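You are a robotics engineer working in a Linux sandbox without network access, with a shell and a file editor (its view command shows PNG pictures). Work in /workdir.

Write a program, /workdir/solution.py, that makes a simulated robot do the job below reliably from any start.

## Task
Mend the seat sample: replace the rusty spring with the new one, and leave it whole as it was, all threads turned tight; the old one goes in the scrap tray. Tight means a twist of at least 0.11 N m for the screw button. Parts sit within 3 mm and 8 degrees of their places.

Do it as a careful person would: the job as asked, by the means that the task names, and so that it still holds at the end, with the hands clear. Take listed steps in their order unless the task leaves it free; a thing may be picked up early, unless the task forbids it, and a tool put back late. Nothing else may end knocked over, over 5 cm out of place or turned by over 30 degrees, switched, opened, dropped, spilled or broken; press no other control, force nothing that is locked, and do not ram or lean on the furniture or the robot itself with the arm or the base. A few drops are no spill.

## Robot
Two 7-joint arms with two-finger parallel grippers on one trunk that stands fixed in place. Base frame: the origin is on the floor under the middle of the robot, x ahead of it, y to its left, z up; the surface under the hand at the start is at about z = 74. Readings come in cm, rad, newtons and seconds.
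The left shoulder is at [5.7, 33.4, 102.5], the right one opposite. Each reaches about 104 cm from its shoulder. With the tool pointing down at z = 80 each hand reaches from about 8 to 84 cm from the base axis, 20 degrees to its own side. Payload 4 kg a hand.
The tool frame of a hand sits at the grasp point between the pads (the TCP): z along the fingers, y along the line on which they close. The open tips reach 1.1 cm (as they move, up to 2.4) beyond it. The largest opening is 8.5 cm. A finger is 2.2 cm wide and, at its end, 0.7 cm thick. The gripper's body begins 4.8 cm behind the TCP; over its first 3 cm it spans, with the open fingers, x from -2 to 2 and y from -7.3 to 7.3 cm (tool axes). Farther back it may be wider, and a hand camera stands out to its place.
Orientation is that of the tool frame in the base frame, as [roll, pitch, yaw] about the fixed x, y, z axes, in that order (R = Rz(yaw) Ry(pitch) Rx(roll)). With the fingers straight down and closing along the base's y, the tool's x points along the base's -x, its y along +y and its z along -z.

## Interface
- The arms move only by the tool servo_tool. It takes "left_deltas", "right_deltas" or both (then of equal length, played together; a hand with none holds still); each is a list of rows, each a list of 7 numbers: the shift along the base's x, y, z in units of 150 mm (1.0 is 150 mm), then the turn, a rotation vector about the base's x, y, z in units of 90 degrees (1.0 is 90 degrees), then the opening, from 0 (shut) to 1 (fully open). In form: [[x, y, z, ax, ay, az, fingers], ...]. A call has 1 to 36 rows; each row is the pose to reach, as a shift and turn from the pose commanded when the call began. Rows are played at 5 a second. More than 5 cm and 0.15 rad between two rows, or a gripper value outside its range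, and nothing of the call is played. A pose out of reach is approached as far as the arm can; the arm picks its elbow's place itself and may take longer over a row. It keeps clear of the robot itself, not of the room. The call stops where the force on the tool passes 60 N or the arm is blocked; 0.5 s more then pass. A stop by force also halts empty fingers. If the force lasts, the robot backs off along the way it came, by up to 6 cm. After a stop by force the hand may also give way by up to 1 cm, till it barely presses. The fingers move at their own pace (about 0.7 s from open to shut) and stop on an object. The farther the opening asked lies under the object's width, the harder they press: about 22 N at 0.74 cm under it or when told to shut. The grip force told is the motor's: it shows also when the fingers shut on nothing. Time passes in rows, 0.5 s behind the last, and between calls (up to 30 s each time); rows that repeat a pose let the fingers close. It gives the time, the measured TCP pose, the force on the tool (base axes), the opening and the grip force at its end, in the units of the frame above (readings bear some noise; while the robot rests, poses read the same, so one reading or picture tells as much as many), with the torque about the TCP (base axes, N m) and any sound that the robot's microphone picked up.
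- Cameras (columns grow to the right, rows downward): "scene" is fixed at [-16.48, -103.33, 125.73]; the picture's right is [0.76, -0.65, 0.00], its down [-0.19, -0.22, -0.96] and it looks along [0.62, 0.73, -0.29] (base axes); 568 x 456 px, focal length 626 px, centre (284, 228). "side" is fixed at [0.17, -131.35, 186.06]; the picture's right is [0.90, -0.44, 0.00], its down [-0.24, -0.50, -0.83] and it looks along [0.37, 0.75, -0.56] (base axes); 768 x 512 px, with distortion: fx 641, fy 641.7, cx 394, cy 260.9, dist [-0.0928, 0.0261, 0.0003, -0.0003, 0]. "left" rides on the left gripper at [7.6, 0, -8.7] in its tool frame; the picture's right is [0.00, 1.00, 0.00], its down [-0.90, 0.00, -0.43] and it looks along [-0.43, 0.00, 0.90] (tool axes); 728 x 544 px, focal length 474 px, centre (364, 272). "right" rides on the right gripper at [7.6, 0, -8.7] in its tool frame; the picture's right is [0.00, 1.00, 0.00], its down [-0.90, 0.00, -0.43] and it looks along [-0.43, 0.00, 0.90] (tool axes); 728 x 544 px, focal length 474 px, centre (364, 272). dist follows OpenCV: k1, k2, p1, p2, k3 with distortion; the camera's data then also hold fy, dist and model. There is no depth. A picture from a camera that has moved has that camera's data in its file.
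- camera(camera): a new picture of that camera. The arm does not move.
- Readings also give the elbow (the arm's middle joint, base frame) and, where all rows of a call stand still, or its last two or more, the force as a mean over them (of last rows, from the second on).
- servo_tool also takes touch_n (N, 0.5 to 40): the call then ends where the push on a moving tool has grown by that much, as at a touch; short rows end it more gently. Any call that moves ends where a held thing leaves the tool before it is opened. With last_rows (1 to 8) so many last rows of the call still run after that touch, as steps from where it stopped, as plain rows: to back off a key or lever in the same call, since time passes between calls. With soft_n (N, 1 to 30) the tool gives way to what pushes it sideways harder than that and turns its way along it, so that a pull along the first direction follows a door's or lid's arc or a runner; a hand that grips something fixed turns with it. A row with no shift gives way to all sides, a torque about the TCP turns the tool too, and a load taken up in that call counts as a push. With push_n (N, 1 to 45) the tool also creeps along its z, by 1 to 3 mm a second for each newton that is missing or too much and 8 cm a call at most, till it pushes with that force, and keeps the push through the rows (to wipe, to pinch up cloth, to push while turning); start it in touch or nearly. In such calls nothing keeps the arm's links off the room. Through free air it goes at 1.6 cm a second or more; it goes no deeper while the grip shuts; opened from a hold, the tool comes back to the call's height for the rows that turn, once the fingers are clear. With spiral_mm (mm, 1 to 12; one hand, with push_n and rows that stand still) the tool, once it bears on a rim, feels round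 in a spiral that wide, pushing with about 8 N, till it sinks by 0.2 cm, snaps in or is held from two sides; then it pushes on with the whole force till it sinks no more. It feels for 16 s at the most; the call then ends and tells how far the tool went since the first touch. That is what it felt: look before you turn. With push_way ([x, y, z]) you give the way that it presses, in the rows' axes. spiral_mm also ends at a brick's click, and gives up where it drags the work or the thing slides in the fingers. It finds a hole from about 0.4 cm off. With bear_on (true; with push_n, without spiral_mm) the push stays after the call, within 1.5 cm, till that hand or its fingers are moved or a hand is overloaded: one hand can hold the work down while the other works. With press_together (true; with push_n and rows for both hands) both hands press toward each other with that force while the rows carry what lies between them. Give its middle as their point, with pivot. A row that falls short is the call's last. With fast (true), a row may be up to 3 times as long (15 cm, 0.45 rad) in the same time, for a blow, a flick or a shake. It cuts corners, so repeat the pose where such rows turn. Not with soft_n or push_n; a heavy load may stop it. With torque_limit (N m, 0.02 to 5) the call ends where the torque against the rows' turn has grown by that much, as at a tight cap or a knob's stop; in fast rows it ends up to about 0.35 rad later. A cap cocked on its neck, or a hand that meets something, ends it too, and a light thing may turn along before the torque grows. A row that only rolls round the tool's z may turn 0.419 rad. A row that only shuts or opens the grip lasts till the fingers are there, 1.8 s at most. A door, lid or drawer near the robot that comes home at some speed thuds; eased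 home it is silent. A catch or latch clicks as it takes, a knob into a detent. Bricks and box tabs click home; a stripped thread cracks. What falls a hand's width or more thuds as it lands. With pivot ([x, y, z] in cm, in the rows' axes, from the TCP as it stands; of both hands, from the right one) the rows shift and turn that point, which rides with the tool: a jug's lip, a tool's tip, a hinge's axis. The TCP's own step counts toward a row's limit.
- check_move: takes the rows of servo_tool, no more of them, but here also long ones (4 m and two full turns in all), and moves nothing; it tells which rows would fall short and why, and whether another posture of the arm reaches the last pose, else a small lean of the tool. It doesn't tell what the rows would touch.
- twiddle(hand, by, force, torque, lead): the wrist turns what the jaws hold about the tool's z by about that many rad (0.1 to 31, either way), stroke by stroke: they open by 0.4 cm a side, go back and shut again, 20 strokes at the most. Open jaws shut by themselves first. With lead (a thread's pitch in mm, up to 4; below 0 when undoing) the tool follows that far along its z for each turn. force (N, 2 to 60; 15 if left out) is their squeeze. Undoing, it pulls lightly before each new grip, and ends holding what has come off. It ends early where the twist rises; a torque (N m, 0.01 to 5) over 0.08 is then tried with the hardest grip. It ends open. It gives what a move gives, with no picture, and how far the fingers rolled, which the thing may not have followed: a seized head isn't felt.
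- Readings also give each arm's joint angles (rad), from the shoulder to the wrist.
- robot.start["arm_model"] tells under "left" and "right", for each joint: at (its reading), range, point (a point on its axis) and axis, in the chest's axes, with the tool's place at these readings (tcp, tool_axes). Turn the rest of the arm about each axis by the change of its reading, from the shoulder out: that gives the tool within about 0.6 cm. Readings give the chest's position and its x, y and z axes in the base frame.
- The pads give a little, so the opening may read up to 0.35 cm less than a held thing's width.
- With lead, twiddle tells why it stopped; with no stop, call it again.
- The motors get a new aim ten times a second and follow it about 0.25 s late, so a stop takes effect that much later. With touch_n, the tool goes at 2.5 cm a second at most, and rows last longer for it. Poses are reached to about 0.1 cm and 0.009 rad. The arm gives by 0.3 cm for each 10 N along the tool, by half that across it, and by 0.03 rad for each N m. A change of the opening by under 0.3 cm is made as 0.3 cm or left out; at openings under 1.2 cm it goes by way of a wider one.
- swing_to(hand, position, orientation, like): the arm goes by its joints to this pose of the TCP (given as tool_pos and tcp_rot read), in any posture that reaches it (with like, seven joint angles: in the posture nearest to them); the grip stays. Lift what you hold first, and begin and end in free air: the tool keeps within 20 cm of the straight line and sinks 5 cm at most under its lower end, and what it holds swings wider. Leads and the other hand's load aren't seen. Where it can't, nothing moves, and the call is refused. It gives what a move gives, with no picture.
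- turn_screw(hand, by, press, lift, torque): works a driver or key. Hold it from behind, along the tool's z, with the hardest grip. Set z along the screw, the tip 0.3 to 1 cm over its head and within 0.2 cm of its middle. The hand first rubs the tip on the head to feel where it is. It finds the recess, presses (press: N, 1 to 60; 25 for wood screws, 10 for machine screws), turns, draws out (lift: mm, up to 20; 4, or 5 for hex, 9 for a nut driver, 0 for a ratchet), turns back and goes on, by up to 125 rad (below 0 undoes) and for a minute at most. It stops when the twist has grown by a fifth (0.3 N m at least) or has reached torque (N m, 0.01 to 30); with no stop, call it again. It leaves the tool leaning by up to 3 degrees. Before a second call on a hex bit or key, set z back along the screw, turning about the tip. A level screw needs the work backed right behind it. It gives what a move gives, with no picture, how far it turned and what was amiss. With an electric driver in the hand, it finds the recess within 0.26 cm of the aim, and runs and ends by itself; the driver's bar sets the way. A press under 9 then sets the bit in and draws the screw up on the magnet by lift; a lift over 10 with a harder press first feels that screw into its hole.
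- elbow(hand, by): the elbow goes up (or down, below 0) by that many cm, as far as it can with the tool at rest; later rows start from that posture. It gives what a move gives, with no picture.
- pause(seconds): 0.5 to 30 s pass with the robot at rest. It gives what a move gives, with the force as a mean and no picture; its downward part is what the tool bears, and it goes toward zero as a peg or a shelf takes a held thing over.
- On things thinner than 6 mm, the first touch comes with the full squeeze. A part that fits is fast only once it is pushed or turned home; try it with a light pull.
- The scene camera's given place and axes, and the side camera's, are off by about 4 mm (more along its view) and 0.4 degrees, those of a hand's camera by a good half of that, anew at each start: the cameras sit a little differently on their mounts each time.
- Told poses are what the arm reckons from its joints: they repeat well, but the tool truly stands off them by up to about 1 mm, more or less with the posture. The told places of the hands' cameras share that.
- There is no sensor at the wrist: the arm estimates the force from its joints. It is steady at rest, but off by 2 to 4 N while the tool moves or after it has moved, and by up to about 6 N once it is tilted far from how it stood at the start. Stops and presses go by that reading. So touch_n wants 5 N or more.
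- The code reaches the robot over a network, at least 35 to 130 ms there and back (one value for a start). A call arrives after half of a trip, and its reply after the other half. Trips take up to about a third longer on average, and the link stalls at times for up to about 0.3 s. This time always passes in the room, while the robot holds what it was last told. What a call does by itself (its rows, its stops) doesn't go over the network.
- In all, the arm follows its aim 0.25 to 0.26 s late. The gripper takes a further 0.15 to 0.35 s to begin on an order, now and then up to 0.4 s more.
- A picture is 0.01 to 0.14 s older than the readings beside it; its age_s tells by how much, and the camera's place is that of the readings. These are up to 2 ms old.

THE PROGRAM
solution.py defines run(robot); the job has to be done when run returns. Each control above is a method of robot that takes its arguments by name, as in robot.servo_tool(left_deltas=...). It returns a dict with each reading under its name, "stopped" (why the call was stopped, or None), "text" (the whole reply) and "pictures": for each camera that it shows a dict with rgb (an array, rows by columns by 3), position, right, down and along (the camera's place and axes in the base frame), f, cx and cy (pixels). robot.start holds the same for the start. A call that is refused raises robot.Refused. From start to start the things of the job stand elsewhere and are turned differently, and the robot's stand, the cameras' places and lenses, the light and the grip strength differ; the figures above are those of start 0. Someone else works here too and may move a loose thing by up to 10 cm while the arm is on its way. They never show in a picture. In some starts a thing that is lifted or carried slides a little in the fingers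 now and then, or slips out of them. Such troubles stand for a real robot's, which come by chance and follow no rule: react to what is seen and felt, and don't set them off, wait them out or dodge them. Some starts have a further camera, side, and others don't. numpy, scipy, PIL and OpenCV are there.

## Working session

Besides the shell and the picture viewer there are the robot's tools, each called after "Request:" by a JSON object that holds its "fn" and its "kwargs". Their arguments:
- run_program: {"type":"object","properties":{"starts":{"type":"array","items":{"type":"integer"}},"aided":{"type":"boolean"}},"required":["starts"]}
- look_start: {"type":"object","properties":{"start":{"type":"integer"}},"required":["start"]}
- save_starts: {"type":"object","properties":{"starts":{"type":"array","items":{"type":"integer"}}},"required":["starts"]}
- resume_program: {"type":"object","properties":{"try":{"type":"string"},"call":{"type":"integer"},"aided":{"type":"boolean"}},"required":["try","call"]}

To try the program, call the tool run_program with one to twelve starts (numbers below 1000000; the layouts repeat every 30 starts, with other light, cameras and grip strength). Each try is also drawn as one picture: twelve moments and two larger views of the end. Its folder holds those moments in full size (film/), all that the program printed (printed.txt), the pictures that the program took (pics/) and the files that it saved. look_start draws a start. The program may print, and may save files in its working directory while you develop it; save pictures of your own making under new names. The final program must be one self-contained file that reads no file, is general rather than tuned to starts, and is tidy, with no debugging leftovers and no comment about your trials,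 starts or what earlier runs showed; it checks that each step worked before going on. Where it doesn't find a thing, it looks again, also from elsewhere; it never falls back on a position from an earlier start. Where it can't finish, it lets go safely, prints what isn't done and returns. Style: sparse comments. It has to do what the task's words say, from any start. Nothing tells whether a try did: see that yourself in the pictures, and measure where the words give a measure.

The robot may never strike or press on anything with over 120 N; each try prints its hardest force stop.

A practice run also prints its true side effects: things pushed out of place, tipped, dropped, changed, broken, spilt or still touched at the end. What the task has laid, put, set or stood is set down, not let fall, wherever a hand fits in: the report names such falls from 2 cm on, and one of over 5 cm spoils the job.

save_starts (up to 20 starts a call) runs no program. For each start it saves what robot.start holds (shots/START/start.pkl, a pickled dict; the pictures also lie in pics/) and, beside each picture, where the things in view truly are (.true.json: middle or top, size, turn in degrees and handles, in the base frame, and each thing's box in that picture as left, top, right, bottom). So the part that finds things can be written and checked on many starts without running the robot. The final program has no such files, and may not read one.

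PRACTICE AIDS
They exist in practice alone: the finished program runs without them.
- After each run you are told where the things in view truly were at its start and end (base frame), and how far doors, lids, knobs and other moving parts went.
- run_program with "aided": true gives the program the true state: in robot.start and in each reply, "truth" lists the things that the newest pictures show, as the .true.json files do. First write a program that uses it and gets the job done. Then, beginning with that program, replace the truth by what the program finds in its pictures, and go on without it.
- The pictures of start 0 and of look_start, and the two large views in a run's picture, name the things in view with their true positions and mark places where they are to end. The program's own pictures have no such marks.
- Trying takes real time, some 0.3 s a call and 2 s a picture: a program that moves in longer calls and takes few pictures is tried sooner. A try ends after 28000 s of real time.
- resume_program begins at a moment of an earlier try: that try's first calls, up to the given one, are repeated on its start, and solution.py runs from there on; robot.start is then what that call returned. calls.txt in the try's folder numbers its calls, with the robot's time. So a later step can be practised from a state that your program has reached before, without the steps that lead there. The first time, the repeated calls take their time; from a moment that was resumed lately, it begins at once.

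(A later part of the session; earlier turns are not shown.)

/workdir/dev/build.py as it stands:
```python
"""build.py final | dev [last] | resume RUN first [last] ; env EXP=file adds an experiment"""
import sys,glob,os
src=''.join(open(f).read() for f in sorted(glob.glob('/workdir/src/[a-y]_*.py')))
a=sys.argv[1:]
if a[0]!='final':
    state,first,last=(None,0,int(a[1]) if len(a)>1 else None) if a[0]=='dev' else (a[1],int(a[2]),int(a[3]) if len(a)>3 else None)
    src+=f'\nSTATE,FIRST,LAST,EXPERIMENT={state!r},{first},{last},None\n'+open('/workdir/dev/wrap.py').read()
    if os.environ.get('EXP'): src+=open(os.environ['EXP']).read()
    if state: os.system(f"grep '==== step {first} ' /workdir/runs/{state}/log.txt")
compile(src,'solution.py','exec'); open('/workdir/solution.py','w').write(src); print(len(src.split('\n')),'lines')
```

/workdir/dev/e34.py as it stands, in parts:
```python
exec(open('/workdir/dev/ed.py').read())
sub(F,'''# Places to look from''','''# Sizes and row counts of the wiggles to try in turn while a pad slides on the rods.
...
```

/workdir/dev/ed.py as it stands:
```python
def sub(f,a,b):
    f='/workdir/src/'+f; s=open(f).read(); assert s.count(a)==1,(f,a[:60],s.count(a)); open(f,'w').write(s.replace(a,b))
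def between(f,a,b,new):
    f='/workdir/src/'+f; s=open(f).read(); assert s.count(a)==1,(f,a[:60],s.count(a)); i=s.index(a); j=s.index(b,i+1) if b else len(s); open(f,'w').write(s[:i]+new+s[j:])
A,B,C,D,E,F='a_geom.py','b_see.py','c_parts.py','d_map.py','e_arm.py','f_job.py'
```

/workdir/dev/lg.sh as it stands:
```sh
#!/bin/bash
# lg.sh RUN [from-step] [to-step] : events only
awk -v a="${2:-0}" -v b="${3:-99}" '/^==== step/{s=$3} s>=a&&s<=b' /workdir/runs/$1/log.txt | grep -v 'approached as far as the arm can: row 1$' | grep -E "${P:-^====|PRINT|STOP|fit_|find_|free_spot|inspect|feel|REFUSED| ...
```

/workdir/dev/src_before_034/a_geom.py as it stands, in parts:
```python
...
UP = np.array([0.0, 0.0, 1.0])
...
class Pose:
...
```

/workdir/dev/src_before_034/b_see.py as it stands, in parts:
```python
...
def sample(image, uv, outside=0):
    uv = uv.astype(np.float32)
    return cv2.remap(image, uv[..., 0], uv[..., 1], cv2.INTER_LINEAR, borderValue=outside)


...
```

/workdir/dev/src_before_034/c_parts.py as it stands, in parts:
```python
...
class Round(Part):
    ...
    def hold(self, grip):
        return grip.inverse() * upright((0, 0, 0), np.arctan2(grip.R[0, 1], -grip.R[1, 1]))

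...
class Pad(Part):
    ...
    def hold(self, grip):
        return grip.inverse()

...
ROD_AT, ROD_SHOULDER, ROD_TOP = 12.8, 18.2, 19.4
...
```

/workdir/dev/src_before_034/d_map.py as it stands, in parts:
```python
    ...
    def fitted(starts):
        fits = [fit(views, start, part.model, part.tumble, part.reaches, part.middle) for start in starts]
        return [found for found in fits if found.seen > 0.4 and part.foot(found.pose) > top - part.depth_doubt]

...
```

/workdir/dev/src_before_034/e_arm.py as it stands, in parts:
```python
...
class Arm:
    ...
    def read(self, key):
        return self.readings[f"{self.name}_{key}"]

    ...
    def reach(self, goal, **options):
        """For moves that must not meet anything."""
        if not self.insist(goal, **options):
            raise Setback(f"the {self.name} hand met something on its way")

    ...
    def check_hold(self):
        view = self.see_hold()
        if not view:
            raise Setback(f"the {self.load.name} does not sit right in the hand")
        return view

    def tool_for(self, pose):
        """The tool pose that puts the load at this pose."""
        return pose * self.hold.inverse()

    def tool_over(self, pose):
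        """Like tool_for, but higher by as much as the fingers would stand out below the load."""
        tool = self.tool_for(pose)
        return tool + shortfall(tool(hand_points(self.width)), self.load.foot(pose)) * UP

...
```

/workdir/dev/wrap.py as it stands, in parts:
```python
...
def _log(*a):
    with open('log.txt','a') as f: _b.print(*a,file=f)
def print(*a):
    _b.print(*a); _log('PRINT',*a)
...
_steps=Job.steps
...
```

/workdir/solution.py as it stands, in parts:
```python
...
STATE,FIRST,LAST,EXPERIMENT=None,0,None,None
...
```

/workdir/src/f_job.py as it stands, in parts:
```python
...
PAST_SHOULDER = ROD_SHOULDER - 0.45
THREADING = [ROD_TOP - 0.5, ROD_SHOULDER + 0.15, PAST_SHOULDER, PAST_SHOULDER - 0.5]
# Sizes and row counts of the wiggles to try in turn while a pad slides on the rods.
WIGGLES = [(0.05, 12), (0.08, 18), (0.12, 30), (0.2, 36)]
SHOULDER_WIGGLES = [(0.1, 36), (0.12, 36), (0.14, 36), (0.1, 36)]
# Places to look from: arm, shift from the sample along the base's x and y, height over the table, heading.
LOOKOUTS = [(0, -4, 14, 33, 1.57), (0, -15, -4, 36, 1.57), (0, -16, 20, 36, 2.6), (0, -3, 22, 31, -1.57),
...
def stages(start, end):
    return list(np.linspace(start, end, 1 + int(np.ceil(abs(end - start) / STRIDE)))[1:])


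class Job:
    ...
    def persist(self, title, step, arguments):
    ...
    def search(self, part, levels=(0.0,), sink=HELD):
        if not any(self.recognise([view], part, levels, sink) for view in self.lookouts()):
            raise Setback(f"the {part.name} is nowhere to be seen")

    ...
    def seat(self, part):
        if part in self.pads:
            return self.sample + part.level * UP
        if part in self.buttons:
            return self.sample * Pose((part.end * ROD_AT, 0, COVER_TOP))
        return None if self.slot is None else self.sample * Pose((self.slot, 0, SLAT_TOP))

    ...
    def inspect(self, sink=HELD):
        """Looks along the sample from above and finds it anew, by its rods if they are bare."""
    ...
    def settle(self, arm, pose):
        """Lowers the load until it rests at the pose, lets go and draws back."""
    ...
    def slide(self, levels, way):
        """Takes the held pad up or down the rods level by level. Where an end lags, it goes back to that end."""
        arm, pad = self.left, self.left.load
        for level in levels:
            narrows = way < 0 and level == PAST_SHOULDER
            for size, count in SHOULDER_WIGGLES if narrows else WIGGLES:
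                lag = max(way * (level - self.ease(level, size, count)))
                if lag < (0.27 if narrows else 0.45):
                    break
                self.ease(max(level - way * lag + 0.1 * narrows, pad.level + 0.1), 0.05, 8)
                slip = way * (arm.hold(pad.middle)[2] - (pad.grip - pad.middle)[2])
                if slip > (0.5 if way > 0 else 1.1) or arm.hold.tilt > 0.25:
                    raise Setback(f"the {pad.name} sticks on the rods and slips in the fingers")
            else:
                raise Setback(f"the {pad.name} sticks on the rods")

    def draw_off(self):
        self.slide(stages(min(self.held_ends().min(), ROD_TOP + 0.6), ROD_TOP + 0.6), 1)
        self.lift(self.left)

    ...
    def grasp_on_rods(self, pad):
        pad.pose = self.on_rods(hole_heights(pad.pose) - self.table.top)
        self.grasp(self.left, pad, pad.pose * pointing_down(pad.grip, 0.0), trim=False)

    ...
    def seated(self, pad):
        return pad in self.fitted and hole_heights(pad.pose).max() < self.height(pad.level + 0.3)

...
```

```bash
cd /workdir && P='ease|PRINT|fit_held|fit_between|H soft|gf=' W=190 bash dev/lg.sh 034_start144 4 4 | sed -n 10,50p; echo; P='PRINT|fit_between|fit_resting|T screw' bash dev/lg.sh 034_start137 14 14 | head -20
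```

```text
     fit_between soft foam pad [60.52  8.49 89.17] h=89.73 tilt=0.00 moved=[ 0.03  0.   -0.  ] m=0.96
#235[429|818] l n=1 d=[0. 0. 0.] a=[0. 0. 0.] o=4.7  -> [60.52  8.47 91.63] h=1.57 q7=-1.87 el=18 F=[-0.1, 0.5, 2.8] Tz=-0.17 w=4.85 gf=3.5 
#236[430|820] l n=1 d=[0. 0. 0.] a=[0. 0. 0.] o=4.7  -> [60.52  8.47 91.63] h=1.57 q7=-1.87 el=18 F=[0.1, 0.4, 2.8] Tz=-0.15 w=4.85 gf=3.6 
#237[431|824] l n=1 d=[0. 0. 0.] a=[0. 0. 0.] o=4.7  -> [60.51  8.47 91.63] h=1.57 q7=-1.87 el=18 F=[0.1, 0.3, 2.8] Tz=-0.14 w=4.85 gf=3.3 
#238[432|827] l n=1 d=[0. 0. 0.] a=[0. 0. 0.] o=4.7  -> [60.51  8.47 91.63] h=1.57 q7=-1.87 el=18 F=[0.0, 0.5, 2.7] Tz=-0.15 w=4.85 gf=2.9 
#239[432|829] l n=1 d=[0. 0. 0.] a=[0. 0. 0.] o=4.7  -> [60.51  8.47 91.63] h=1.57 q7=-1.87 el=18 F=[-0.1, 0.4, 2.9] Tz=-0.16 w=4.85 gf=2.9 
#240[436|838] l n=12 d=[-0.01  0.02  0.8 ] a=[-0. -0.  0.] o=4.7 {'touch_n': 12.0} -> [60.53  8.54 92.31] h=1.57 q7=-1.87 el=18 F=[0.2, 0.5, -1.1] Tz=-0.14 w=5.17 gf=3.6 STOP
     H soft foam pad [ 0.06 -0.03  2.31] tilt 0 
     fit_held soft foam pad hold=[ 0.01 -0.    3.46] rot=[0.   0.53 0.  ] world=[60.54  8.55 88.85] h=90.01 tilt=0.54 m=0.93 s=0.36
     ease soft to 16.09 size 0.05 lag [-1.09 -1.33] slip 1.11 pitch 0.5 gf 3.6
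#242[439|844] l n=8 d=[-0.03 -0.02  0.41] a=[-0.01  0.    0.  ] o=4.7 {'touch_n': 12.0} -> [60.5   8.49 92.67] h=1.57 q7=-1.87 el=18 F=[-1.0, 0.1, -1.3] Tz=-0.15 w=4.64 gf=3.9 
     fit_held soft foam pad hold=[ 0.01 -0.    3.28] rot=[0.   0.62 0.  ] world=[60.49  8.47 89.39] h=90.01 tilt=0.30 m=0.93 s=0.35
     ease soft to 15.30 size 0.05 lag [0.17 0.07] slip 0.93 pitch 0.6 gf 3.9
PRINT Trying to take off the soft foam pad: the soft foam pad sticks on the rods and slips in the fingers
#244[440|848] l n=3 d=[-0.    0.01 -0.36] a=[-0. -0.  0.] o=4.7 {'touch_n': 6} -> [60.49  8.47 92.38] h=1.57 q7=-1.86 el=18 F=[-0.6, 0.9, -0.6] Tz=-0.13 w=4.64 gf=3.8 
#245[441|852] l n=1 d=[0. 0. 0.] a=[0. 0. 0.] o=7.0  -> [60.49  8.47 92.38] h=1.57 q7=-1.87 el=18 F=[-0.3, 0.8, -0.8] Tz=-0.16 w=6.99 gf=0.0 
#246[442|854] l n=1 d=[0.  0.  2.6] a=[0. 0. 0.] o=7.0  -> [60.54  8.57 94.92] h=1.57 q7=-1.87 el=19 F=[-0.9, -0.6, -1.4] Tz=-0.12 w=6.99 gf=0.0 
#247[443|855] l n=2 d=[0.03 0.05 4.52] a=[-0. -0. -0.] o=7.0  -> [60.6   8.62 99.48] h=1.57 q7=-1.88 el=19 F=[-0.7, -1.2, -0.7] Tz=-0.08 w=6.99 gf=0.0 
#248[444|856] l n=3 d=[-0.07  6.41  6.  ] a=[0.01 0.   0.  ] o=7.0  -> [ 60.45  15.   105.51] h=1.57 q7=-1.79 el=23 F=[-0.9, 0.0, -0.4] Tz=-0.17 w=6.99 gf=0.0 
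#250[446|858] l n=4 d=[  0.03   2.05 -10.71] a=[ 0. -0. -0.] o=7.0  -> [60.48 17.   94.83] h=1.57 q7=-1.73 el=22 F=[-0.8, -0.3, 0.8] Tz=-0.17 w=6.99 gf=0.0 
#252[447|861] l n=5 d=[  0.01 -17.19  -0.02] a=[-0. -0.  0.] o=7.0  -> [60.55 -0.2  94.81] h=1.57 q7=-2.02 el=14 F=[-0.1, -0.1, 0.3] Tz=-0.19 w=6.99 gf=0.0 
#254[449|863] l n=2 d=[ 0.03 -0.03  4.69] a=[ 0. -0.  0.] o=7.0  -> [60.49 -0.15 99.4 ] h=1.57 q7=-2.03 el=14 F=[-0.6, -0.2, 0.3] Tz=-0.11 w=6.99 gf=0.1 
#255[450|864] l n=5 d=[-0.03 15.18  6.02] a=[-0.01 -0.   -0.  ] o=7.0  -> [ 60.48  15.   105.46] h=1.57 q7=-1.79 el=22 F=[-0.5, -1.1, -0.3] Tz=-0.22 w=6.99 gf=0.0 
#257[452|867] l n=4 d=[  0.02   2.08 -10.7 ] a=[ 0. -0.  0.] o=7.0  -> [60.51 17.08 94.73] h=1.57 q7=-1.73 el=22 F=[-0.1, -0.6, 0.1] Tz=-0.14 w=6.99 gf=0.1 
#259[454|869] l n=5 d=[  0.02 -17.2    0.01] a=[-0.  0.  0.] o=7.0  -> [60.58 -0.13 94.76] h=1.57 q7=-2.02 el=14 F=[0.3, 0.1, 0.5] Tz=-0.09 w=6.99 gf=0.1 
#261[455|871] l n=2 d=[ 0.03 -0.01  4.7 ] a=[ 0. -0.  0.] o=7.0  -> [60.53 -0.12 99.44] h=1.57 q7=-2.03 el=14 F=[-0.8, 0.0, -1.1] Tz=-0.18 w=6.99 gf=0.1 
#262[456|872] l n=3 d=[-0.06  8.64  0.01] a=[-0.  0. -0.] o=7.0  -> [60.51  8.47 99.56] h=1.57 q7=-1.88 el=19 F=[-1.1, -0.2, -0.1] Tz=-0.18 w=6.99 gf=0.0 
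#263[457|873] l n=2 d=[-0.    0.01 -5.38] a=[0. 0. 0.] o=7.0  -> [60.51  8.55 94.17] h=1.57 q7=-1.87 el=18 F=[-0.2, -0.8, 0.4] Tz=-0.14 w=6.99 gf=0.2 
#264[459|874] l n=6 d=[-0.   -0.01 -2.62] a=[0. 0. 0.] o=7.0 {'touch_n': 12.0} -> [60.53  8.53 91.49] h=1.57 q7=-1.86 el=18 F=[-0.2, -0.4, 1.0] Tz=-0.16 w=6.99 gf=0.0 
     fit_between soft foam pad [60.49  8.51 89.17] h=89.71 tilt=0.00 moved=[-0.01 -0.   -0.  ] m=0.97
#266[460|879] l n=1 d=[0. 0. 0.] a=[0. 0. 0.] o=4.7  -> [60.53  8.52 91.56] h=1.57 q7=-1.86 el=18 F=[-0.6, -0.4, 2.4] Tz=-0.18 w=4.85 gf=3.7 
#267[461|881] l n=1 d=[0. 0. 0.] a=[0. 0. 0.] o=4.7  -> [60.53  8.52 91.56] h=1.57 q7=-1.86 el=18 F=[-0.5, -0.4, 3.3] Tz=-0.18 w=4.85 gf=3.3 
#268[462|883] l n=1 d=[0. 0. 0.] a=[0. 0. 0.] o=4.7  -> [60.53  8.52 91.56] h=1.57 q7=-1.86 el=18 F=[-0.4, -0.3, 3.2] Tz=-0.18 w=4.85 gf=2.9 
#269[462|886] l n=1 d=[0. 0. 0.] a=[0. 0. 0.] o=4.7  -> [60.53  8.52 91.56] h=1.57 q7=-1.86 el=18 F=[-0.3, -0.2, 3.3] Tz=-0.18 w=4.85 gf=3.1 
#270[463|889] l n=1 d=[0. 0. 0.] a=[0. 0. 0.] o=4.7  -> [60.53  8.52 91.56] h=1.57 q7=-1.86 el=18 F=[-0.2, -0.4, 3.2] Tz=-0.18 w=4.85 gf=2.7 
#271[466|897] l n=12 d=[-0.02 -0.01  0.8 ] a=[-0.  0.  0.] o=4.7 {'touch_n': 12.0} -> [60.49  8.56 92.27] h=1.57 q7=-1.87 el=18 F=[-1.1, -0.5, 0.7] Tz=-0.28 w=4.85 gf=2.6 
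     H soft foam pad [-0.06  0.01  1.57] tilt 0 
     fit_held soft foam pad hold=[ 0.01 -0.    2.5 ] rot=[0.   0.52 0.  ] world=[60.49  8.57 89.77] h=90.01 tilt=0.53 m=0.94 s=0.30
     ease soft to 16.04 size 0.05 lag [-0.11 -0.35] slip 0.15 pitch 0.5 gf 2.6
#273[469|905] l n=12 d=[0.01 0.   0.97] a=[-0.01  0.    0.  ] o=4.7 {'touch_n': 12.0} -> [60.54  8.48 93.24] h=1.58 q7=-1.87 el=18 F=[-0.8, -0.5, -0.7] Tz=-0.21 w=4.85 gf=2.6 
     fit_held soft foam pad hold=[ 0.01 -0.    2.51] rot=[-0.    0.87 -0.  ] world=[60.54  8.48 90.73] h=90.30 tilt=0.70 m=0.94 s=0.30

     T screw button (60.5, 21.3, 93.4) -37.0 0 92.5
     fit_resting right button [ 62.04 -17.92  73.97] h=150.00 tilt=0.00 moved=[ 0.01  0.02 -0.  ] m=0.89/0.86 s=1.00
     T screw button (58.9, -13.8, 74.9) -47.0 0 74.0
     fit_resting right button [ 62.04 -17.92  73.97] h=150.00 tilt=0.00 moved=[0. 0. 0.] m=0.00/0.00 s=1.00
PRINT Trying to screw on the right button: the right button is not between the fingers
     fit_resting cover pad [60.52  8.45 90.77] h=90.24 tilt=0.00 moved=[-0.01 -0.03  0.  ] m=0.98/0.91 s=1.00
     fit_resting right button [ 62.04 -17.92  73.97] h=150.00 tilt=0.00 moved=[0. 0. 0.] m=0.00/0.00 s=1.00
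     fit_resting right button [ 58.96 -13.95  73.97] h=150.00 tilt=0.00 moved=[-0.04  0.05 -0.  ] m=0.97/0.94 s=1.00
     fit_resting right button [ 58.98 -13.93  73.97] h=150.00 tilt=0.00 moved=[ 0.02  0.02 -0.  ] m=0.94/0.91 s=1.00
     fit_resting right button [ 58.98 -13.94  73.97] h=150.00 tilt=0.00 moved=[ 0.01 -0.01 -0.  ] m=0.80/0.74 s=1.00
     T screw button (56.5, -4.3, 97.7) 172.0 0 96.8
     fit_resting cover pad [60.53  8.41 90.77] h=90.37 tilt=0.00 moved=[ 0.01 -0.04  0.  ] m=0.96/0.94 s=0.48
```

```bash
cd /workdir && cat dev/off.py; grep -n "def find_rod" -A28 src/*.py
```

```text
import pickle,json,glob,sys,os
src=''.join(open(f).read() for f in sorted(glob.glob('/workdir/src/[a-y]_*.py')))
open('/tmp/whole.py','w').write(src)
exec(compile(src,'/tmp/whole.py','exec'))
np.set_printoptions(precision=3,suppress=True,linewidth=200)
_View=View
def View(p,tool,w,mount,wood):
    if np.linalg.norm(mount.p)<2: mount=mount*tool.inverse()*Pose(p['position'],np.transpose([p[k] for k in('right','down','along')]))
    return _View(p,tool,w,mount,wood)
def toolof(r,h): return Pose(r[h+'_tool_pos'],Rotation.from_euler('xyz',r[h+'_tcp_rot']).as_matrix())
def startview(s,h,mount=Pose()):
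    st=pickle.load(open(f'/workdir/shots/{s}/start.pkl','rb')); p=st['pictures'][h]
    return View(p,toolof(st,h),st[h+'_gripper_width'],mount,table_colour(p['rgb']))
def starttruth(s):
    T=[]
    for c in('left','right','scene','side'):
        f=f'/workdir/shots/{s}/pics/000_{c}.true.json'
        if os.path.exists(f):
            for t in json.load(open(f))['things']:
                if not any(u['name']==t['name'] and u['centre']==t['centre'] for u in T): T.append(t)
    return T
def oldview(path,s,mount=Pose(),h='left'):
    p=pickle.load(open('/workdir/runs/'+path+'.pkl','rb')); st=pickle.load(open(f'/workdir/shots/{s}/start.pkl','rb'))
    v=View(p,toolof(p['read'],h),p['read'][h+'_gripper_width'],mount,table_colour(st['pictures'][h]['rgb'])); v.truth=p['truth']; v.read=p['read']
    return v
def canvas(v,s=1,gamma=1): return cv2.resize((255*(v.rgb[...,::-1]/255)**gamma).astype(np.uint8),None,fx=s,fy=s,interpolation=cv2.INTER_CUBIC)
def dots(im,uv,s=1,c=(0,0,255),r=1):
    for u in uv:
        if abs(u).max()<3000: cv2.circle(im,tuple(np.round(((u+.5)*s-.5)*16).astype(int)),int(r*16),c,-1,cv2.LINE_AA,4)
def overlay(v,pose,model,s=1,im=None,c=(0,0,255),gamma=1,nar=0):
    im=canvas(v,s,gamma) if im is None else im
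    pose=pose*Pose(R=np.diag([1,1-nar,1]))
    for e in model(v,pose): dots(im,v.project(pose(e.points)),s,c)
    return im
def grid(ims,cols,out='/tmp/m.png',scale=1):
    h=max(i.shape[0] for i in ims);w=max(i.shape[1] for i in ims)
    M=np.zeros((-(-len(ims)//cols)*h,cols*w,3),np.uint8)
    for k,i in enumerate(ims): M[k//cols*h:k//cols*h+i.shape[0],k%cols*w:k%cols*w+i.shape[1]]=i
    cv2.imwrite(out,cv2.resize(M,None,fx=scale,fy=scale,interpolation=cv2.INTER_AREA))
def around(im,v,X,r,s):
    u=((v.project(np.array(X,float))+.5)*s).astype(int)+600; im=cv2.copyMakeBorder(im,600,600,600,600,0)
    u=np.clip(u,r,[im.shape[1]-r,im.shape[0]-r])
    return im[u[1]-r:u[1]+r,u[0]-r:u[0]+r]
PAL={'wood':(120,180,220),'yellow':(0,255,255),'pink':(200,120,255),'blue':(255,100,0),'green':(0,200,0),'grey':(200,200,200),'rust':(0,80,200),'red':(0,0,255)}
def classes(v):
    im=np.zeros(v.rgb.shape,np.uint8)
    for k,c in PAL.items(): im[v.mask(k)>0]=c
    im[v.open==0]//=3
    return im
_M={}
def mount_of(s,h='left'):
    if (s,h) not in _M: _M[s,h]=find_mount(startview(s,h))
    return _M[s,h]
def runview(run,n):
    d=pickle.load(open(f'/workdir/runs/{run}/v{n}.pkl','rb')); p=dict(d['cam'])
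    ns=sorted(int(os.path.basename(f)[1:-4]) for f in glob.glob(f'/workdir/runs/{run}/v*.pkl'))
    fs=[f for f in sorted(glob.glob(f'/workdir/runs/{run}/pics/*.png')) if not os.path.basename(f).startswith('000')]
    fs.sort(key=lambda f:int(os.path.basename(f).split('_')[0])); f=[fs[-len(ns):][ns.index(n)]]
    p['rgb']=cv2.imread(f[0])[...,::-1].copy()
    M=Pose(*d['mount']) if d['mount'] else Pose()
    if d['mount'] and np.linalg.norm(M.p)<2:
        for k in ns:
            e=pickle.load(open(f'/workdir/runs/{run}/v{k}.pkl','rb'))
            if e['hand']==d['hand']: M=M*Pose(*e['tool']).inverse()*Pose(e['cam']['position'],np.transpose([e['cam'][k] for k in('right','down','along')])); break
    v=View(p,Pose(*d['tool']),d['width'],M,d['wood'] if d['wood'] is not None else table_colour(p['rgb'])); v.truth=d['truth']; v.hold=d['hold']; v.width=d['width']
    return v
class _Rb: pass
def newjob(s=0):
    r=_Rb(); r.start=pickle.load(open(f'/workdir/shots/{s}/start.pkl','rb')); return Job(r)

import re
def logged(run,pat):
    """(picture number, step, line) of log lines that match"""
    n=st=None
    for l in open(f'/workdir/runs/{run}/log.txt'):
        m=re.match(r'#(\d+) pic',l)
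        if m: n=int(m[1])
        if l.startswith('==== step'): st=int(l.split()[2])
        if re.search(pat,l): yield n,st,l
def vec(l,k=0): return np.array(re.findall(r'\[(.*?)\]',l)[k].split(),float)
def posed(l): return upright(vec(l),np.radians(float(re.search(r'h=(\S+)',l)[1])))
def loadjob(run,k):
    st=pickle.load(open(f'/workdir/runs/{run}/state{k}.pkl','rb')); job=newjob(0)
    def dec(e):
        if e[0]=='Pose': return Pose(e[1],e[2])
        if e[0]=='Part': return [p for p in job.parts if p.name==e[1]][0]
        if e[0]=='list': return [dec(x) for x in e[1]]
        return e[1]
    for k,v in st['job'].items(): setattr(job,k,dec(v))
    job.table.__dict__.update(st['table'])
    for p in job.parts:
        for k,v in st['parts'][p.name].items(): setattr(p,k,dec(v))
    return job
src/c_parts.py:284:def find_rod(view, guess, covered):
src/c_parts.py-285-    """The foot of the rod that stands within 3 mm of the guess: where its tip's outline has the most contrast."""
src/c_parts.py-286-    tip = lathe([(COVER_TOP if covered else 18.25, 0.315), (19.0, 0.325), (19.3, 0.2)], 24)
src/c_parts.py-287-    edges = silhouette(view, Pose(guess), tip, None, 1.5)
src/c_parts.py-288-    normals = edges.in_picture(view, Pose(guess))[1]
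src/c_parts.py-289-    feet = guess + box(*[np.arange(-0.3, 0.31, 0.01)] * 2, (0,))
src/c_parts.py-290-    uv, image = view.project(feet[:, None] + edges.points), np.sqrt(view.rgb)
src/c_parts.py-291-    contrast = np.linalg.norm(sample(image, uv + 1.2 * normals) - sample(image, uv - 1.2 * normals), axis=2)
src/c_parts.py-292-    return feet[np.argmax(np.sqrt(contrast).sum(1))]
```

```bash
cd /workdir
cat > /tmp/rods.py <<'EOF'
import glob,re,numpy as np
rows=[]
for f in sorted(glob.glob('/workdir/runs/03[0234]_*/log.txt')):
    L=open(f).read().split('\n'); 
    # true sample centre from the cover's first T line
    c=None
    for l in L:
        m=re.search(r'T cover pad \(([\d.]+), ([-\d.]+),',l)
        if m: c=np.array([float(m[1]),float(m[2])]); break
    if c is None: continue
    R=[];st=0;pend=[]
    sh=[]
    for l in L:
        if l.startswith('==== step'): st=int(l.split()[2])
        m=re.match(r'\s+find_rod \[\s*(\S+)\s+(\S+)',l)
        if m: pend.append((float(m[1]),float(m[2])))
        if l.strip().startswith('inspect'):
            if len(pend)==2 and 7<=st<=11: R.append((pend[0][0]-c[0],pend[0][1]-c[1]-12.8,pend[1][0]-c[0],pend[1][1]-c[1]+12.8))
            pend=[]
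        m=re.search(r'ease (\w+) to 17.75 size (\S+) lag \[\s*(\S+)\s+(\S+)\s*\]',l)
        if m and st>=9: sh.append(m[1][:2]+('+' if max(float(m[3]),float(m[4]))<.27 else '-'))
    if R:
        R=np.array(R); rows.append(R.mean(0)); print(f.split('/')[3],c,R.mean(0).round(2),R.std(0).round(2),' '.join(sh)[:70])
rows=np.array(rows); print(rows.mean(0),rows.std(0),np.corrcoef(rows.T).round(2))
EOF
python3 /tmp/rods.py
```

```text
030_start121 [60.5  8.5] [-0.02 -0.02  0.01 -0.03] [0.01 0.01 0.02 0.05] fe+ fi+ so+ co+
030_start122 [55.5 13.5] [-0.01 -0.03  0.01 -0.  ] [0.01 0.02 0.01 0.06] fe+ fi- fi+ so+ co+
030_start123 [60.5  8.5] [-0.02 -0.06 -0.04 -0.04] [0.02 0.01 0.01 0.06] fe+ fi+ so+ co+
030_start124 [60.5  8.5] [-0.   -0.02 -0.01 -0.02] [0.01 0.01 0.01 0.03] fe+ fi+ so- so+ co+
030_start125 [65.5 18.5] [-0.01 -0.03  0.    0.02] [0.01 0.02 0.02 0.05] fe+ fi+ so+ co+
030_start126 [65.5 18.5] [ 0.03 -0.02  0.01 -0.03] [0.01 0.01 0.01 0.04] fe+ fi+ so+ co+
030_start127 [55.5 18.5] [-0.03 -0.03 -0.01 -0.  ] [0.   0.01 0.01 0.14] fe+ fi+ so+ co+
030_start129 [60.5  8.5] [ 0.01 -0.03  0.03  0.02] [0.01 0.03 0.02 0.03] fe+ fi+ so- so+ co+
030_start130 [65.5  8.5] [ 0.02 -0.05 -0.03  0.02] [0.02 0.02 0.02 0.08] fe+ fi- fi+ so+ co+
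030_start131 [60.5 13.5] [-0.02 -0.06 -0.01 -0.06] [0.01 0.01 0.01 0.06] fe+ fi+ so+ co+
030_start132 [60.5  8.5] [-0.02 -0.01  0.02  0.05] [0.02 0.02 0.01 0.03] fe+ fi+ so+ co+
033_start124 [60.5  8.5] [-0.01  0.02 -0.01  0.09] [0.02 0.01 0.02 0.09] fi+ fi+ fi+
033_start137 [60.5  8.5] [ 0.05 -0.02  0.04 -0.02] [0.02 0.01 0.01 0.01] fe+ fe+ fe+ fe+
033_start138 [65.5  8.5] [-0.01 -0.08 -0.07 -0.02] [0.02 0.01 0.01 0.04] so+ fi+
033_start139 [60.5  8.5] [ 0.03  0.01  0.03 -0.03] [0.01 0.01 0.03 0.05] fi+ fi+ fe+ fe+ fe+ fe+
033_start143 [60.5  8.5] [-0.03  0.02 -0.02  0.05] [0.   0.01 0.01 0.02] fi+ fi+
034_start101 [60.5 13.5] [-0.03 -0.15 -0.06 -0.2 ] [0.01 0.02 0.01 0.03] fe+ fi+ so+ co+
034_start122 [55.5 13.5] [-0.01 -0.06 -0.    0.02] [0.01 0.02 0.01 0.05] fe+ fi+ so+ co+
034_start124 [60.5  8.5] [ 0.   -0.02  0.    0.02] [0.01 0.02 0.   0.07] fe+ fi+ so+ co+
034_start129 [60.5  8.5] [ 0.02 -0.03  0.02 -0.02] [0.01 0.02 0.02 0.06] fe+ fi+ so+ co+
034_start135 [60.5 18.5] [-0.01 -0.04 -0.01 -0.03] [0.01 0.01 0.   0.06] fe+ fi+ so+ co+
034_start137 [60.5  8.5] [ 0.03 -0.03  0.03 -0.06] [0.01 0.02 0.01 0.05] fe+ fi+ so+ co+
034_start138 [65.5  8.5] [-0.01 -0.13 -0.06  0.1 ] [0.02 0.02 0.01 0.14] fe- fe- fe- fe- fe- fe- fe- fe- fe- fe- fe+ fi- fi+ so- co+
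034_start139 [60.5  8.5] [ 0.03  0.01  0.05 -0.05] [0.01 0.02 0.02 0.09] fe+ fi+ so- so+ co+
034_start140 [60.5  8.5] [-0.01  0.    0.    0.03] [0.01 0.02 0.   0.02] fe+ fi+ so+ co+
034_start142 [60.5 13.5] [ 0.01  0.01  0.03 -0.04] [0.02 0.02 0.01 0.06] fe+ fi+ so+ co+
034_start143 [60.5  8.5] [-0.03  0.02 -0.05  0.05] [0.01 0.01 0.02 0.03] fe+ fi+ so+ co+
034_start144 [60.5  8.5] [-0.   -0.02  0.01 -0.02] [0.01 0.03 0.02 0.05] fe+ fi+ so+ co+
[-0.00197364 -0.02992517 -0.00293197 -0.00755697] [0.02130878 0.03937233 0.03126252 0.05444307] [[ 1.    0.21  0.67 -0.14]
 [ 0.21  1.    0.61  0.38]
 [ 0.67  0.61  1.   -0.01]
 [-0.14  0.38 -0.01  1.  ]]
```

```bash
cd /workdir && cat > /tmp/rods2.py <<'EOF'
import glob,re,numpy as np,collections
D=collections.defaultdict(list); A=[]
for f in sorted(glob.glob('/workdir/runs/03[04]_*/log.txt')):
    L=open(f).read().split('\n'); c=None
    for l in L:
        m=re.search(r'T cover pad \(([\d.]+), ([-\d.]+),',l)
        if m: c=np.array([float(m[1]),float(m[2])]); break
    st=0;pend=[];last=None;free=None;out=[]
    for l in L:
        if l.startswith('==== step'): st=int(l.split()[2])
        m=re.match(r'\s+find_rod \[\s*(\S+)\s+(\S+)',l)
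        if m: pend.append((float(m[1]),float(m[2])))
        if l.strip().startswith('inspect'):
            if len(pend)==2:
                last=(pend[0][1]-c[1]-12.8,pend[1][1]-c[1]+12.8); D[st].append(last)
            pend=[]
        m=re.search(r'T (\w+)[\w ]* pad \(([\d.]+), ([-\d.]+), ([\d.]+)\)',l)
        if m and 9<=st<=12 and 95<float(m[4])<97 and abs(float(m[2])-c[0])<1 and abs(float(m[3])-c[1])<1:
            A.append((*last,float(m[3])-c[1],st)); out.append(f"{last[0]:+.2f}/{last[1]:+.2f}/{float(m[3])-c[1]:+.1f}")
    print(f.split('/')[3],' '.join(out))
for k in sorted(D): a=np.array(D[k]); print(k,len(a),a.mean(0).round(3),a.std(0).round(3))
A=np.array(A); print(len(A),A.mean(0),A.std(0))
for st in (9,10,11,12): print(st,A[A[:,3]==st].mean(0).round(3),A[A[:,3]==st].std(0).round(3))
for w in (0,.15,.3,.5): e=A[:,2]+w*(A[:,1]-A[:,0]); print(w,e.mean().round(3),e.std().round(3),np.sqrt((e**2).mean()).round(3),np.abs(e).max().round(2))
EOF
python3 /tmp/rods2.py
```

```text
030_start121 -0.04/-0.07/-0.1 -0.02/-0.05/-0.1 -0.01/+0.03/+0.1 -0.03/-0.07/-0.1
030_start122 -0.03/-0.06/+0.1 -0.02/-0.04/+0.1 -0.01/-0.01/+0.1 -0.05/+0.11/+0.0
030_start123 -0.06/-0.03/+0.0 -0.06/-0.04/+0.0 -0.06/+0.00/+0.0 -0.06/+0.03/+0.0
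030_start124 -0.03/+0.01/+0.0 +0.00/-0.02/+0.0 -0.01/+0.01/+0.1 -0.02/-0.08/+0.1 -0.04/-0.03/+0.0
030_start125 +0.02/-0.04/+0.1 -0.05/-0.03/+0.1 -0.03/+0.09/+0.1 -0.04/+0.04/+0.0
030_start126 -0.03/-0.07/-0.2 -0.01/+0.02/+0.1 -0.01/-0.04/+0.1 -0.02/-0.07/-0.1
030_start127 -0.03/+0.25/+0.1 -0.02/+0.01/+0.0 -0.01/-0.07/+0.0 -0.02/-0.15/+0.1
030_start128 
030_start129 -0.04/+0.05/-0.1 -0.02/+0.03/+0.0 -0.05/+0.02/+0.0 +0.04/-0.05/+0.1
030_start130 -0.08/-0.08/+0.0 -0.03/-0.01/+0.2 -0.04/+0.12/+0.1 -0.07/+0.10/+0.0
030_start131 -0.08/-0.06/-0.1 -0.05/+0.01/+0.0 -0.04/-0.10/-0.1 -0.05/-0.15/+0.0
030_start132 -0.01/+0.02/+0.0 -0.01/+0.09/-0.1 +0.00/+0.04/+0.0 +0.01/+0.01/+0.0
034_start101 -0.16/-0.15/-0.1 -0.13/-0.18/+0.1 -0.13/-0.18/+0.1 -0.14/-0.22/+0.0
034_start122 -0.08/-0.02/+0.0 -0.05/-0.02/+0.1 -0.06/+0.04/-0.1 -0.03/+0.11/+0.1
034_start124 -0.02/+0.01/+0.0 +0.00/-0.05/+0.1 -0.01/-0.02/+0.0 -0.01/+0.16/+0.1
034_start129 -0.04/-0.04/+0.0 -0.01/-0.03/+0.0 -0.01/-0.03/+0.0 -0.02/+0.08/-0.1
034_start135 -0.03/-0.01/+0.0 -0.03/-0.10/+0.0 -0.04/-0.08/+0.0 -0.05/+0.06/-0.1
034_start137 -0.06/-0.14/-0.1 -0.03/+0.00/+0.0 -0.03/-0.06/+0.1 +0.00/-0.09/+0.0
034_start138 -0.14/+0.19/-0.2 -0.14/+0.14/-0.2 -0.13/+0.19/-0.1 -0.11/+0.20/-0.2 -0.15/-0.19/-0.1 -0.09/-0.04/+0.1
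034_start139 -0.01/+0.00/-0.1 +0.02/-0.22/+0.0 +0.03/+0.00/+0.1 +0.00/-0.08/+0.0
034_start140 -0.03/+0.02/-0.1 +0.01/+0.07/+0.0 +0.01/+0.05/+0.1 +0.03/+0.00/+0.1
034_start142 +0.01/-0.10/-0.1 +0.00/+0.05/+0.1 +0.03/-0.10/+0.1 +0.02/-0.06/+0.0
034_start143 +0.03/+0.07/+0.0 +0.02/+0.07/+0.1 +0.01/+0.04/+0.1 +0.03/-0.01/+0.0
034_start144 -0.06/-0.03/-0.1 +0.03/+0.05/+0.0 -0.01/-0.03/+0.0 -0.02/-0.10/-0.1
3 23 [-0.02   0.038] [0.041 0.072]
4 25 [-0.02   0.023] [0.035 0.091]
5 23 [-0.026  0.01 ] [0.043 0.101]
6 25 [-0.024  0.016] [0.035 0.064]
7 23 [-0.048 -0.   ] [0.041 0.08 ]
8 25 [-0.042 -0.008] [0.042 0.087]
9 25 [-0.034  0.006] [0.047 0.094]
10 23 [-0.03  -0.024] [0.043 0.078]
11 25 [-0.026 -0.021] [0.039 0.091]
12 23 [-0.021  0.041] [0.037 0.084]
13 1 [-0.03  0.08] [0. 0.]
95 [-3.26315789e-02 -1.16842105e-02  4.21052632e-03  1.04736842e+01] [0.04382286 0.08888375 0.08573618 1.12242318]
9 [-5.1e-02  2.0e-03 -5.2e-02  9.0e+00] [0.049 0.099 0.085 0.   ]
10 [-2.5e-02 -8.0e-03  2.6e-02  1.0e+01] [0.038 0.085 0.085 0.   ]
11 [-0.027 -0.023  0.042 11.   ] [0.041 0.074 0.07  0.   ]
12 [-2.7e-02 -1.8e-02  4.0e-03  1.2e+01] [0.041 0.094 0.069 0.   ]
0 0.004 0.086 0.086 0.2
0.15 0.007 0.084 0.084 0.21
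0.3 0.01 0.084 0.085 0.21
0.5 0.015 0.088 0.09 0.24
```

```bash
cd /workdir && cat > dev/e35.py <<'EOF'
exec(open('/workdir/dev/ed.py').read())
between(F,'''# Sizes and row counts''','''# Places to look from''','''# Wiggles to try in turn while a pad slides on the rods: size, rows, and a nudge along the sample to begin with.
WIGGLES = [(0.05, 12, 0), (0.08, 18, 0), (0.12, 30, 0), (0.2, 36, 0)]
SHOULDER_WIGGLES = [(0.1, 36, 0), (0.12, 36, 0), (0.11, 36, 0.14), (0.11, 36, -0.28)]
''')
sub(F,'''            for size, count in SHOULDER_WIGGLES if narrows else WIGGLES:
''','''            for size, count, nudge in SHOULDER_WIGGLES if narrows else WIGGLES:
                self.sample *= Pose((nudge, 0, 0))
''')
EOF
python3 dev/e35.py
cat > dev/x9.py <<'EOF'

POL=[[(0.1,36,0),(0.12,36,0),(0.14,36,0),(0.1,36,0)],[(0.1,36,0),(0.12,36,0),(0.11,36,0.14),(0.11,36,-0.28)],[(0.1,36,0),(0.11,36,0.12),(0.11,36,-0.24),(0.14,36,0.12)]]
ST={}
_ease=Job.ease
def _e(job,level,size,count):
    r=_ease(job,level,size,count)
    if level==PAST_SHOULDER: ST['k']=ST.get('k',0)+1
    elif count>12: ST['r']=ST.get('r',0)+1
    ST['p']=max(ST.get('p',0),np.degrees(job.left.hold.tilt)); ST['z']=min(ST.get('z',99),r.max())
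    return r
Job.ease=_e
def EXPERIMENT(job):
    steps=_steps(job); arm=job.left
    for s in steps[FIRST:4]:
        if not job.persist(*s): return
    rng=np.random.default_rng(int(abs(job.sample.p[0]*1e4+job.sample.p[1]*1e3)))
    def out(tag,res,mode,off): _log('CYCLE',pad.name[:4],mode,tag,res,f"{off:+.2f}",ST.get('k',0),ST.get('r',0),f"{ST.get('p',0):.1f} {ST.get('z',0):.1f}"); ST.clear()
    for k,pad in((4,job.pads[2]),(5,job.pads[1]),(6,job.pads[0])):
        _log(f'==== trials {pad.name}'); job.inspect()
        for mode in rng.permutation(3):
            SHOULDER_WIGGLES[:]=POL[mode]; ST.clear(); tag='up'; off=rng.choice([-1,1])*rng.uniform(.1,.22)
            try:
                job.grasp_on_rods(pad); job.draw_off(); out(tag,'ok',mode,0); tag='dn'
                arm.check_hold(); arm.hold=arm.hold*Pose((off,0,0))
                arm.reach(arm.tool_for(job.sample+(ROD_TOP+0.6)*UP)); arm.reach(arm.tool_for(job.sample+(ROD_TOP+0.3)*UP)); job.fitted.append(pad)
                lowest=pad.level+arm.tool_over(job.sample).p[2]-arm.tool_for(job.sample).p[2]
                job.slide(THREADING+(stages(THREADING[-1],lowest+0.3) if THREADING[-1]>lowest+.6 else []),-1)
                job.settle(arm,job.seat(pad)); job.inspect(); out(tag,'ok' if job.seated(pad) else 'high',mode,off)
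            except Setback as e:
                out(tag,'lost' if 'not in the hand' in str(e) else 'stuck' if 'stick' in str(e) else 'other',mode,off); _log('PRINT',e)
            SHOULDER_WIGGLES[:]=POL[1]
            if arm.load or not job.seated(pad):
                if not job.persist(*steps[15-k]): return
        if k<6 and not job.persist(*steps[k]): return
EOF
EXP=dev/x9.py python3 dev/build.py dev && python3 dev/mock.py 1 0 0 2>&1 | tail -3; grep -c CYCLE /tmp/*/log.txt log.txt dev/log.txt 2>/dev/null
```

```text
1949 lines
mock done 1312 1384
/tmp/mock/log.txt:18
```

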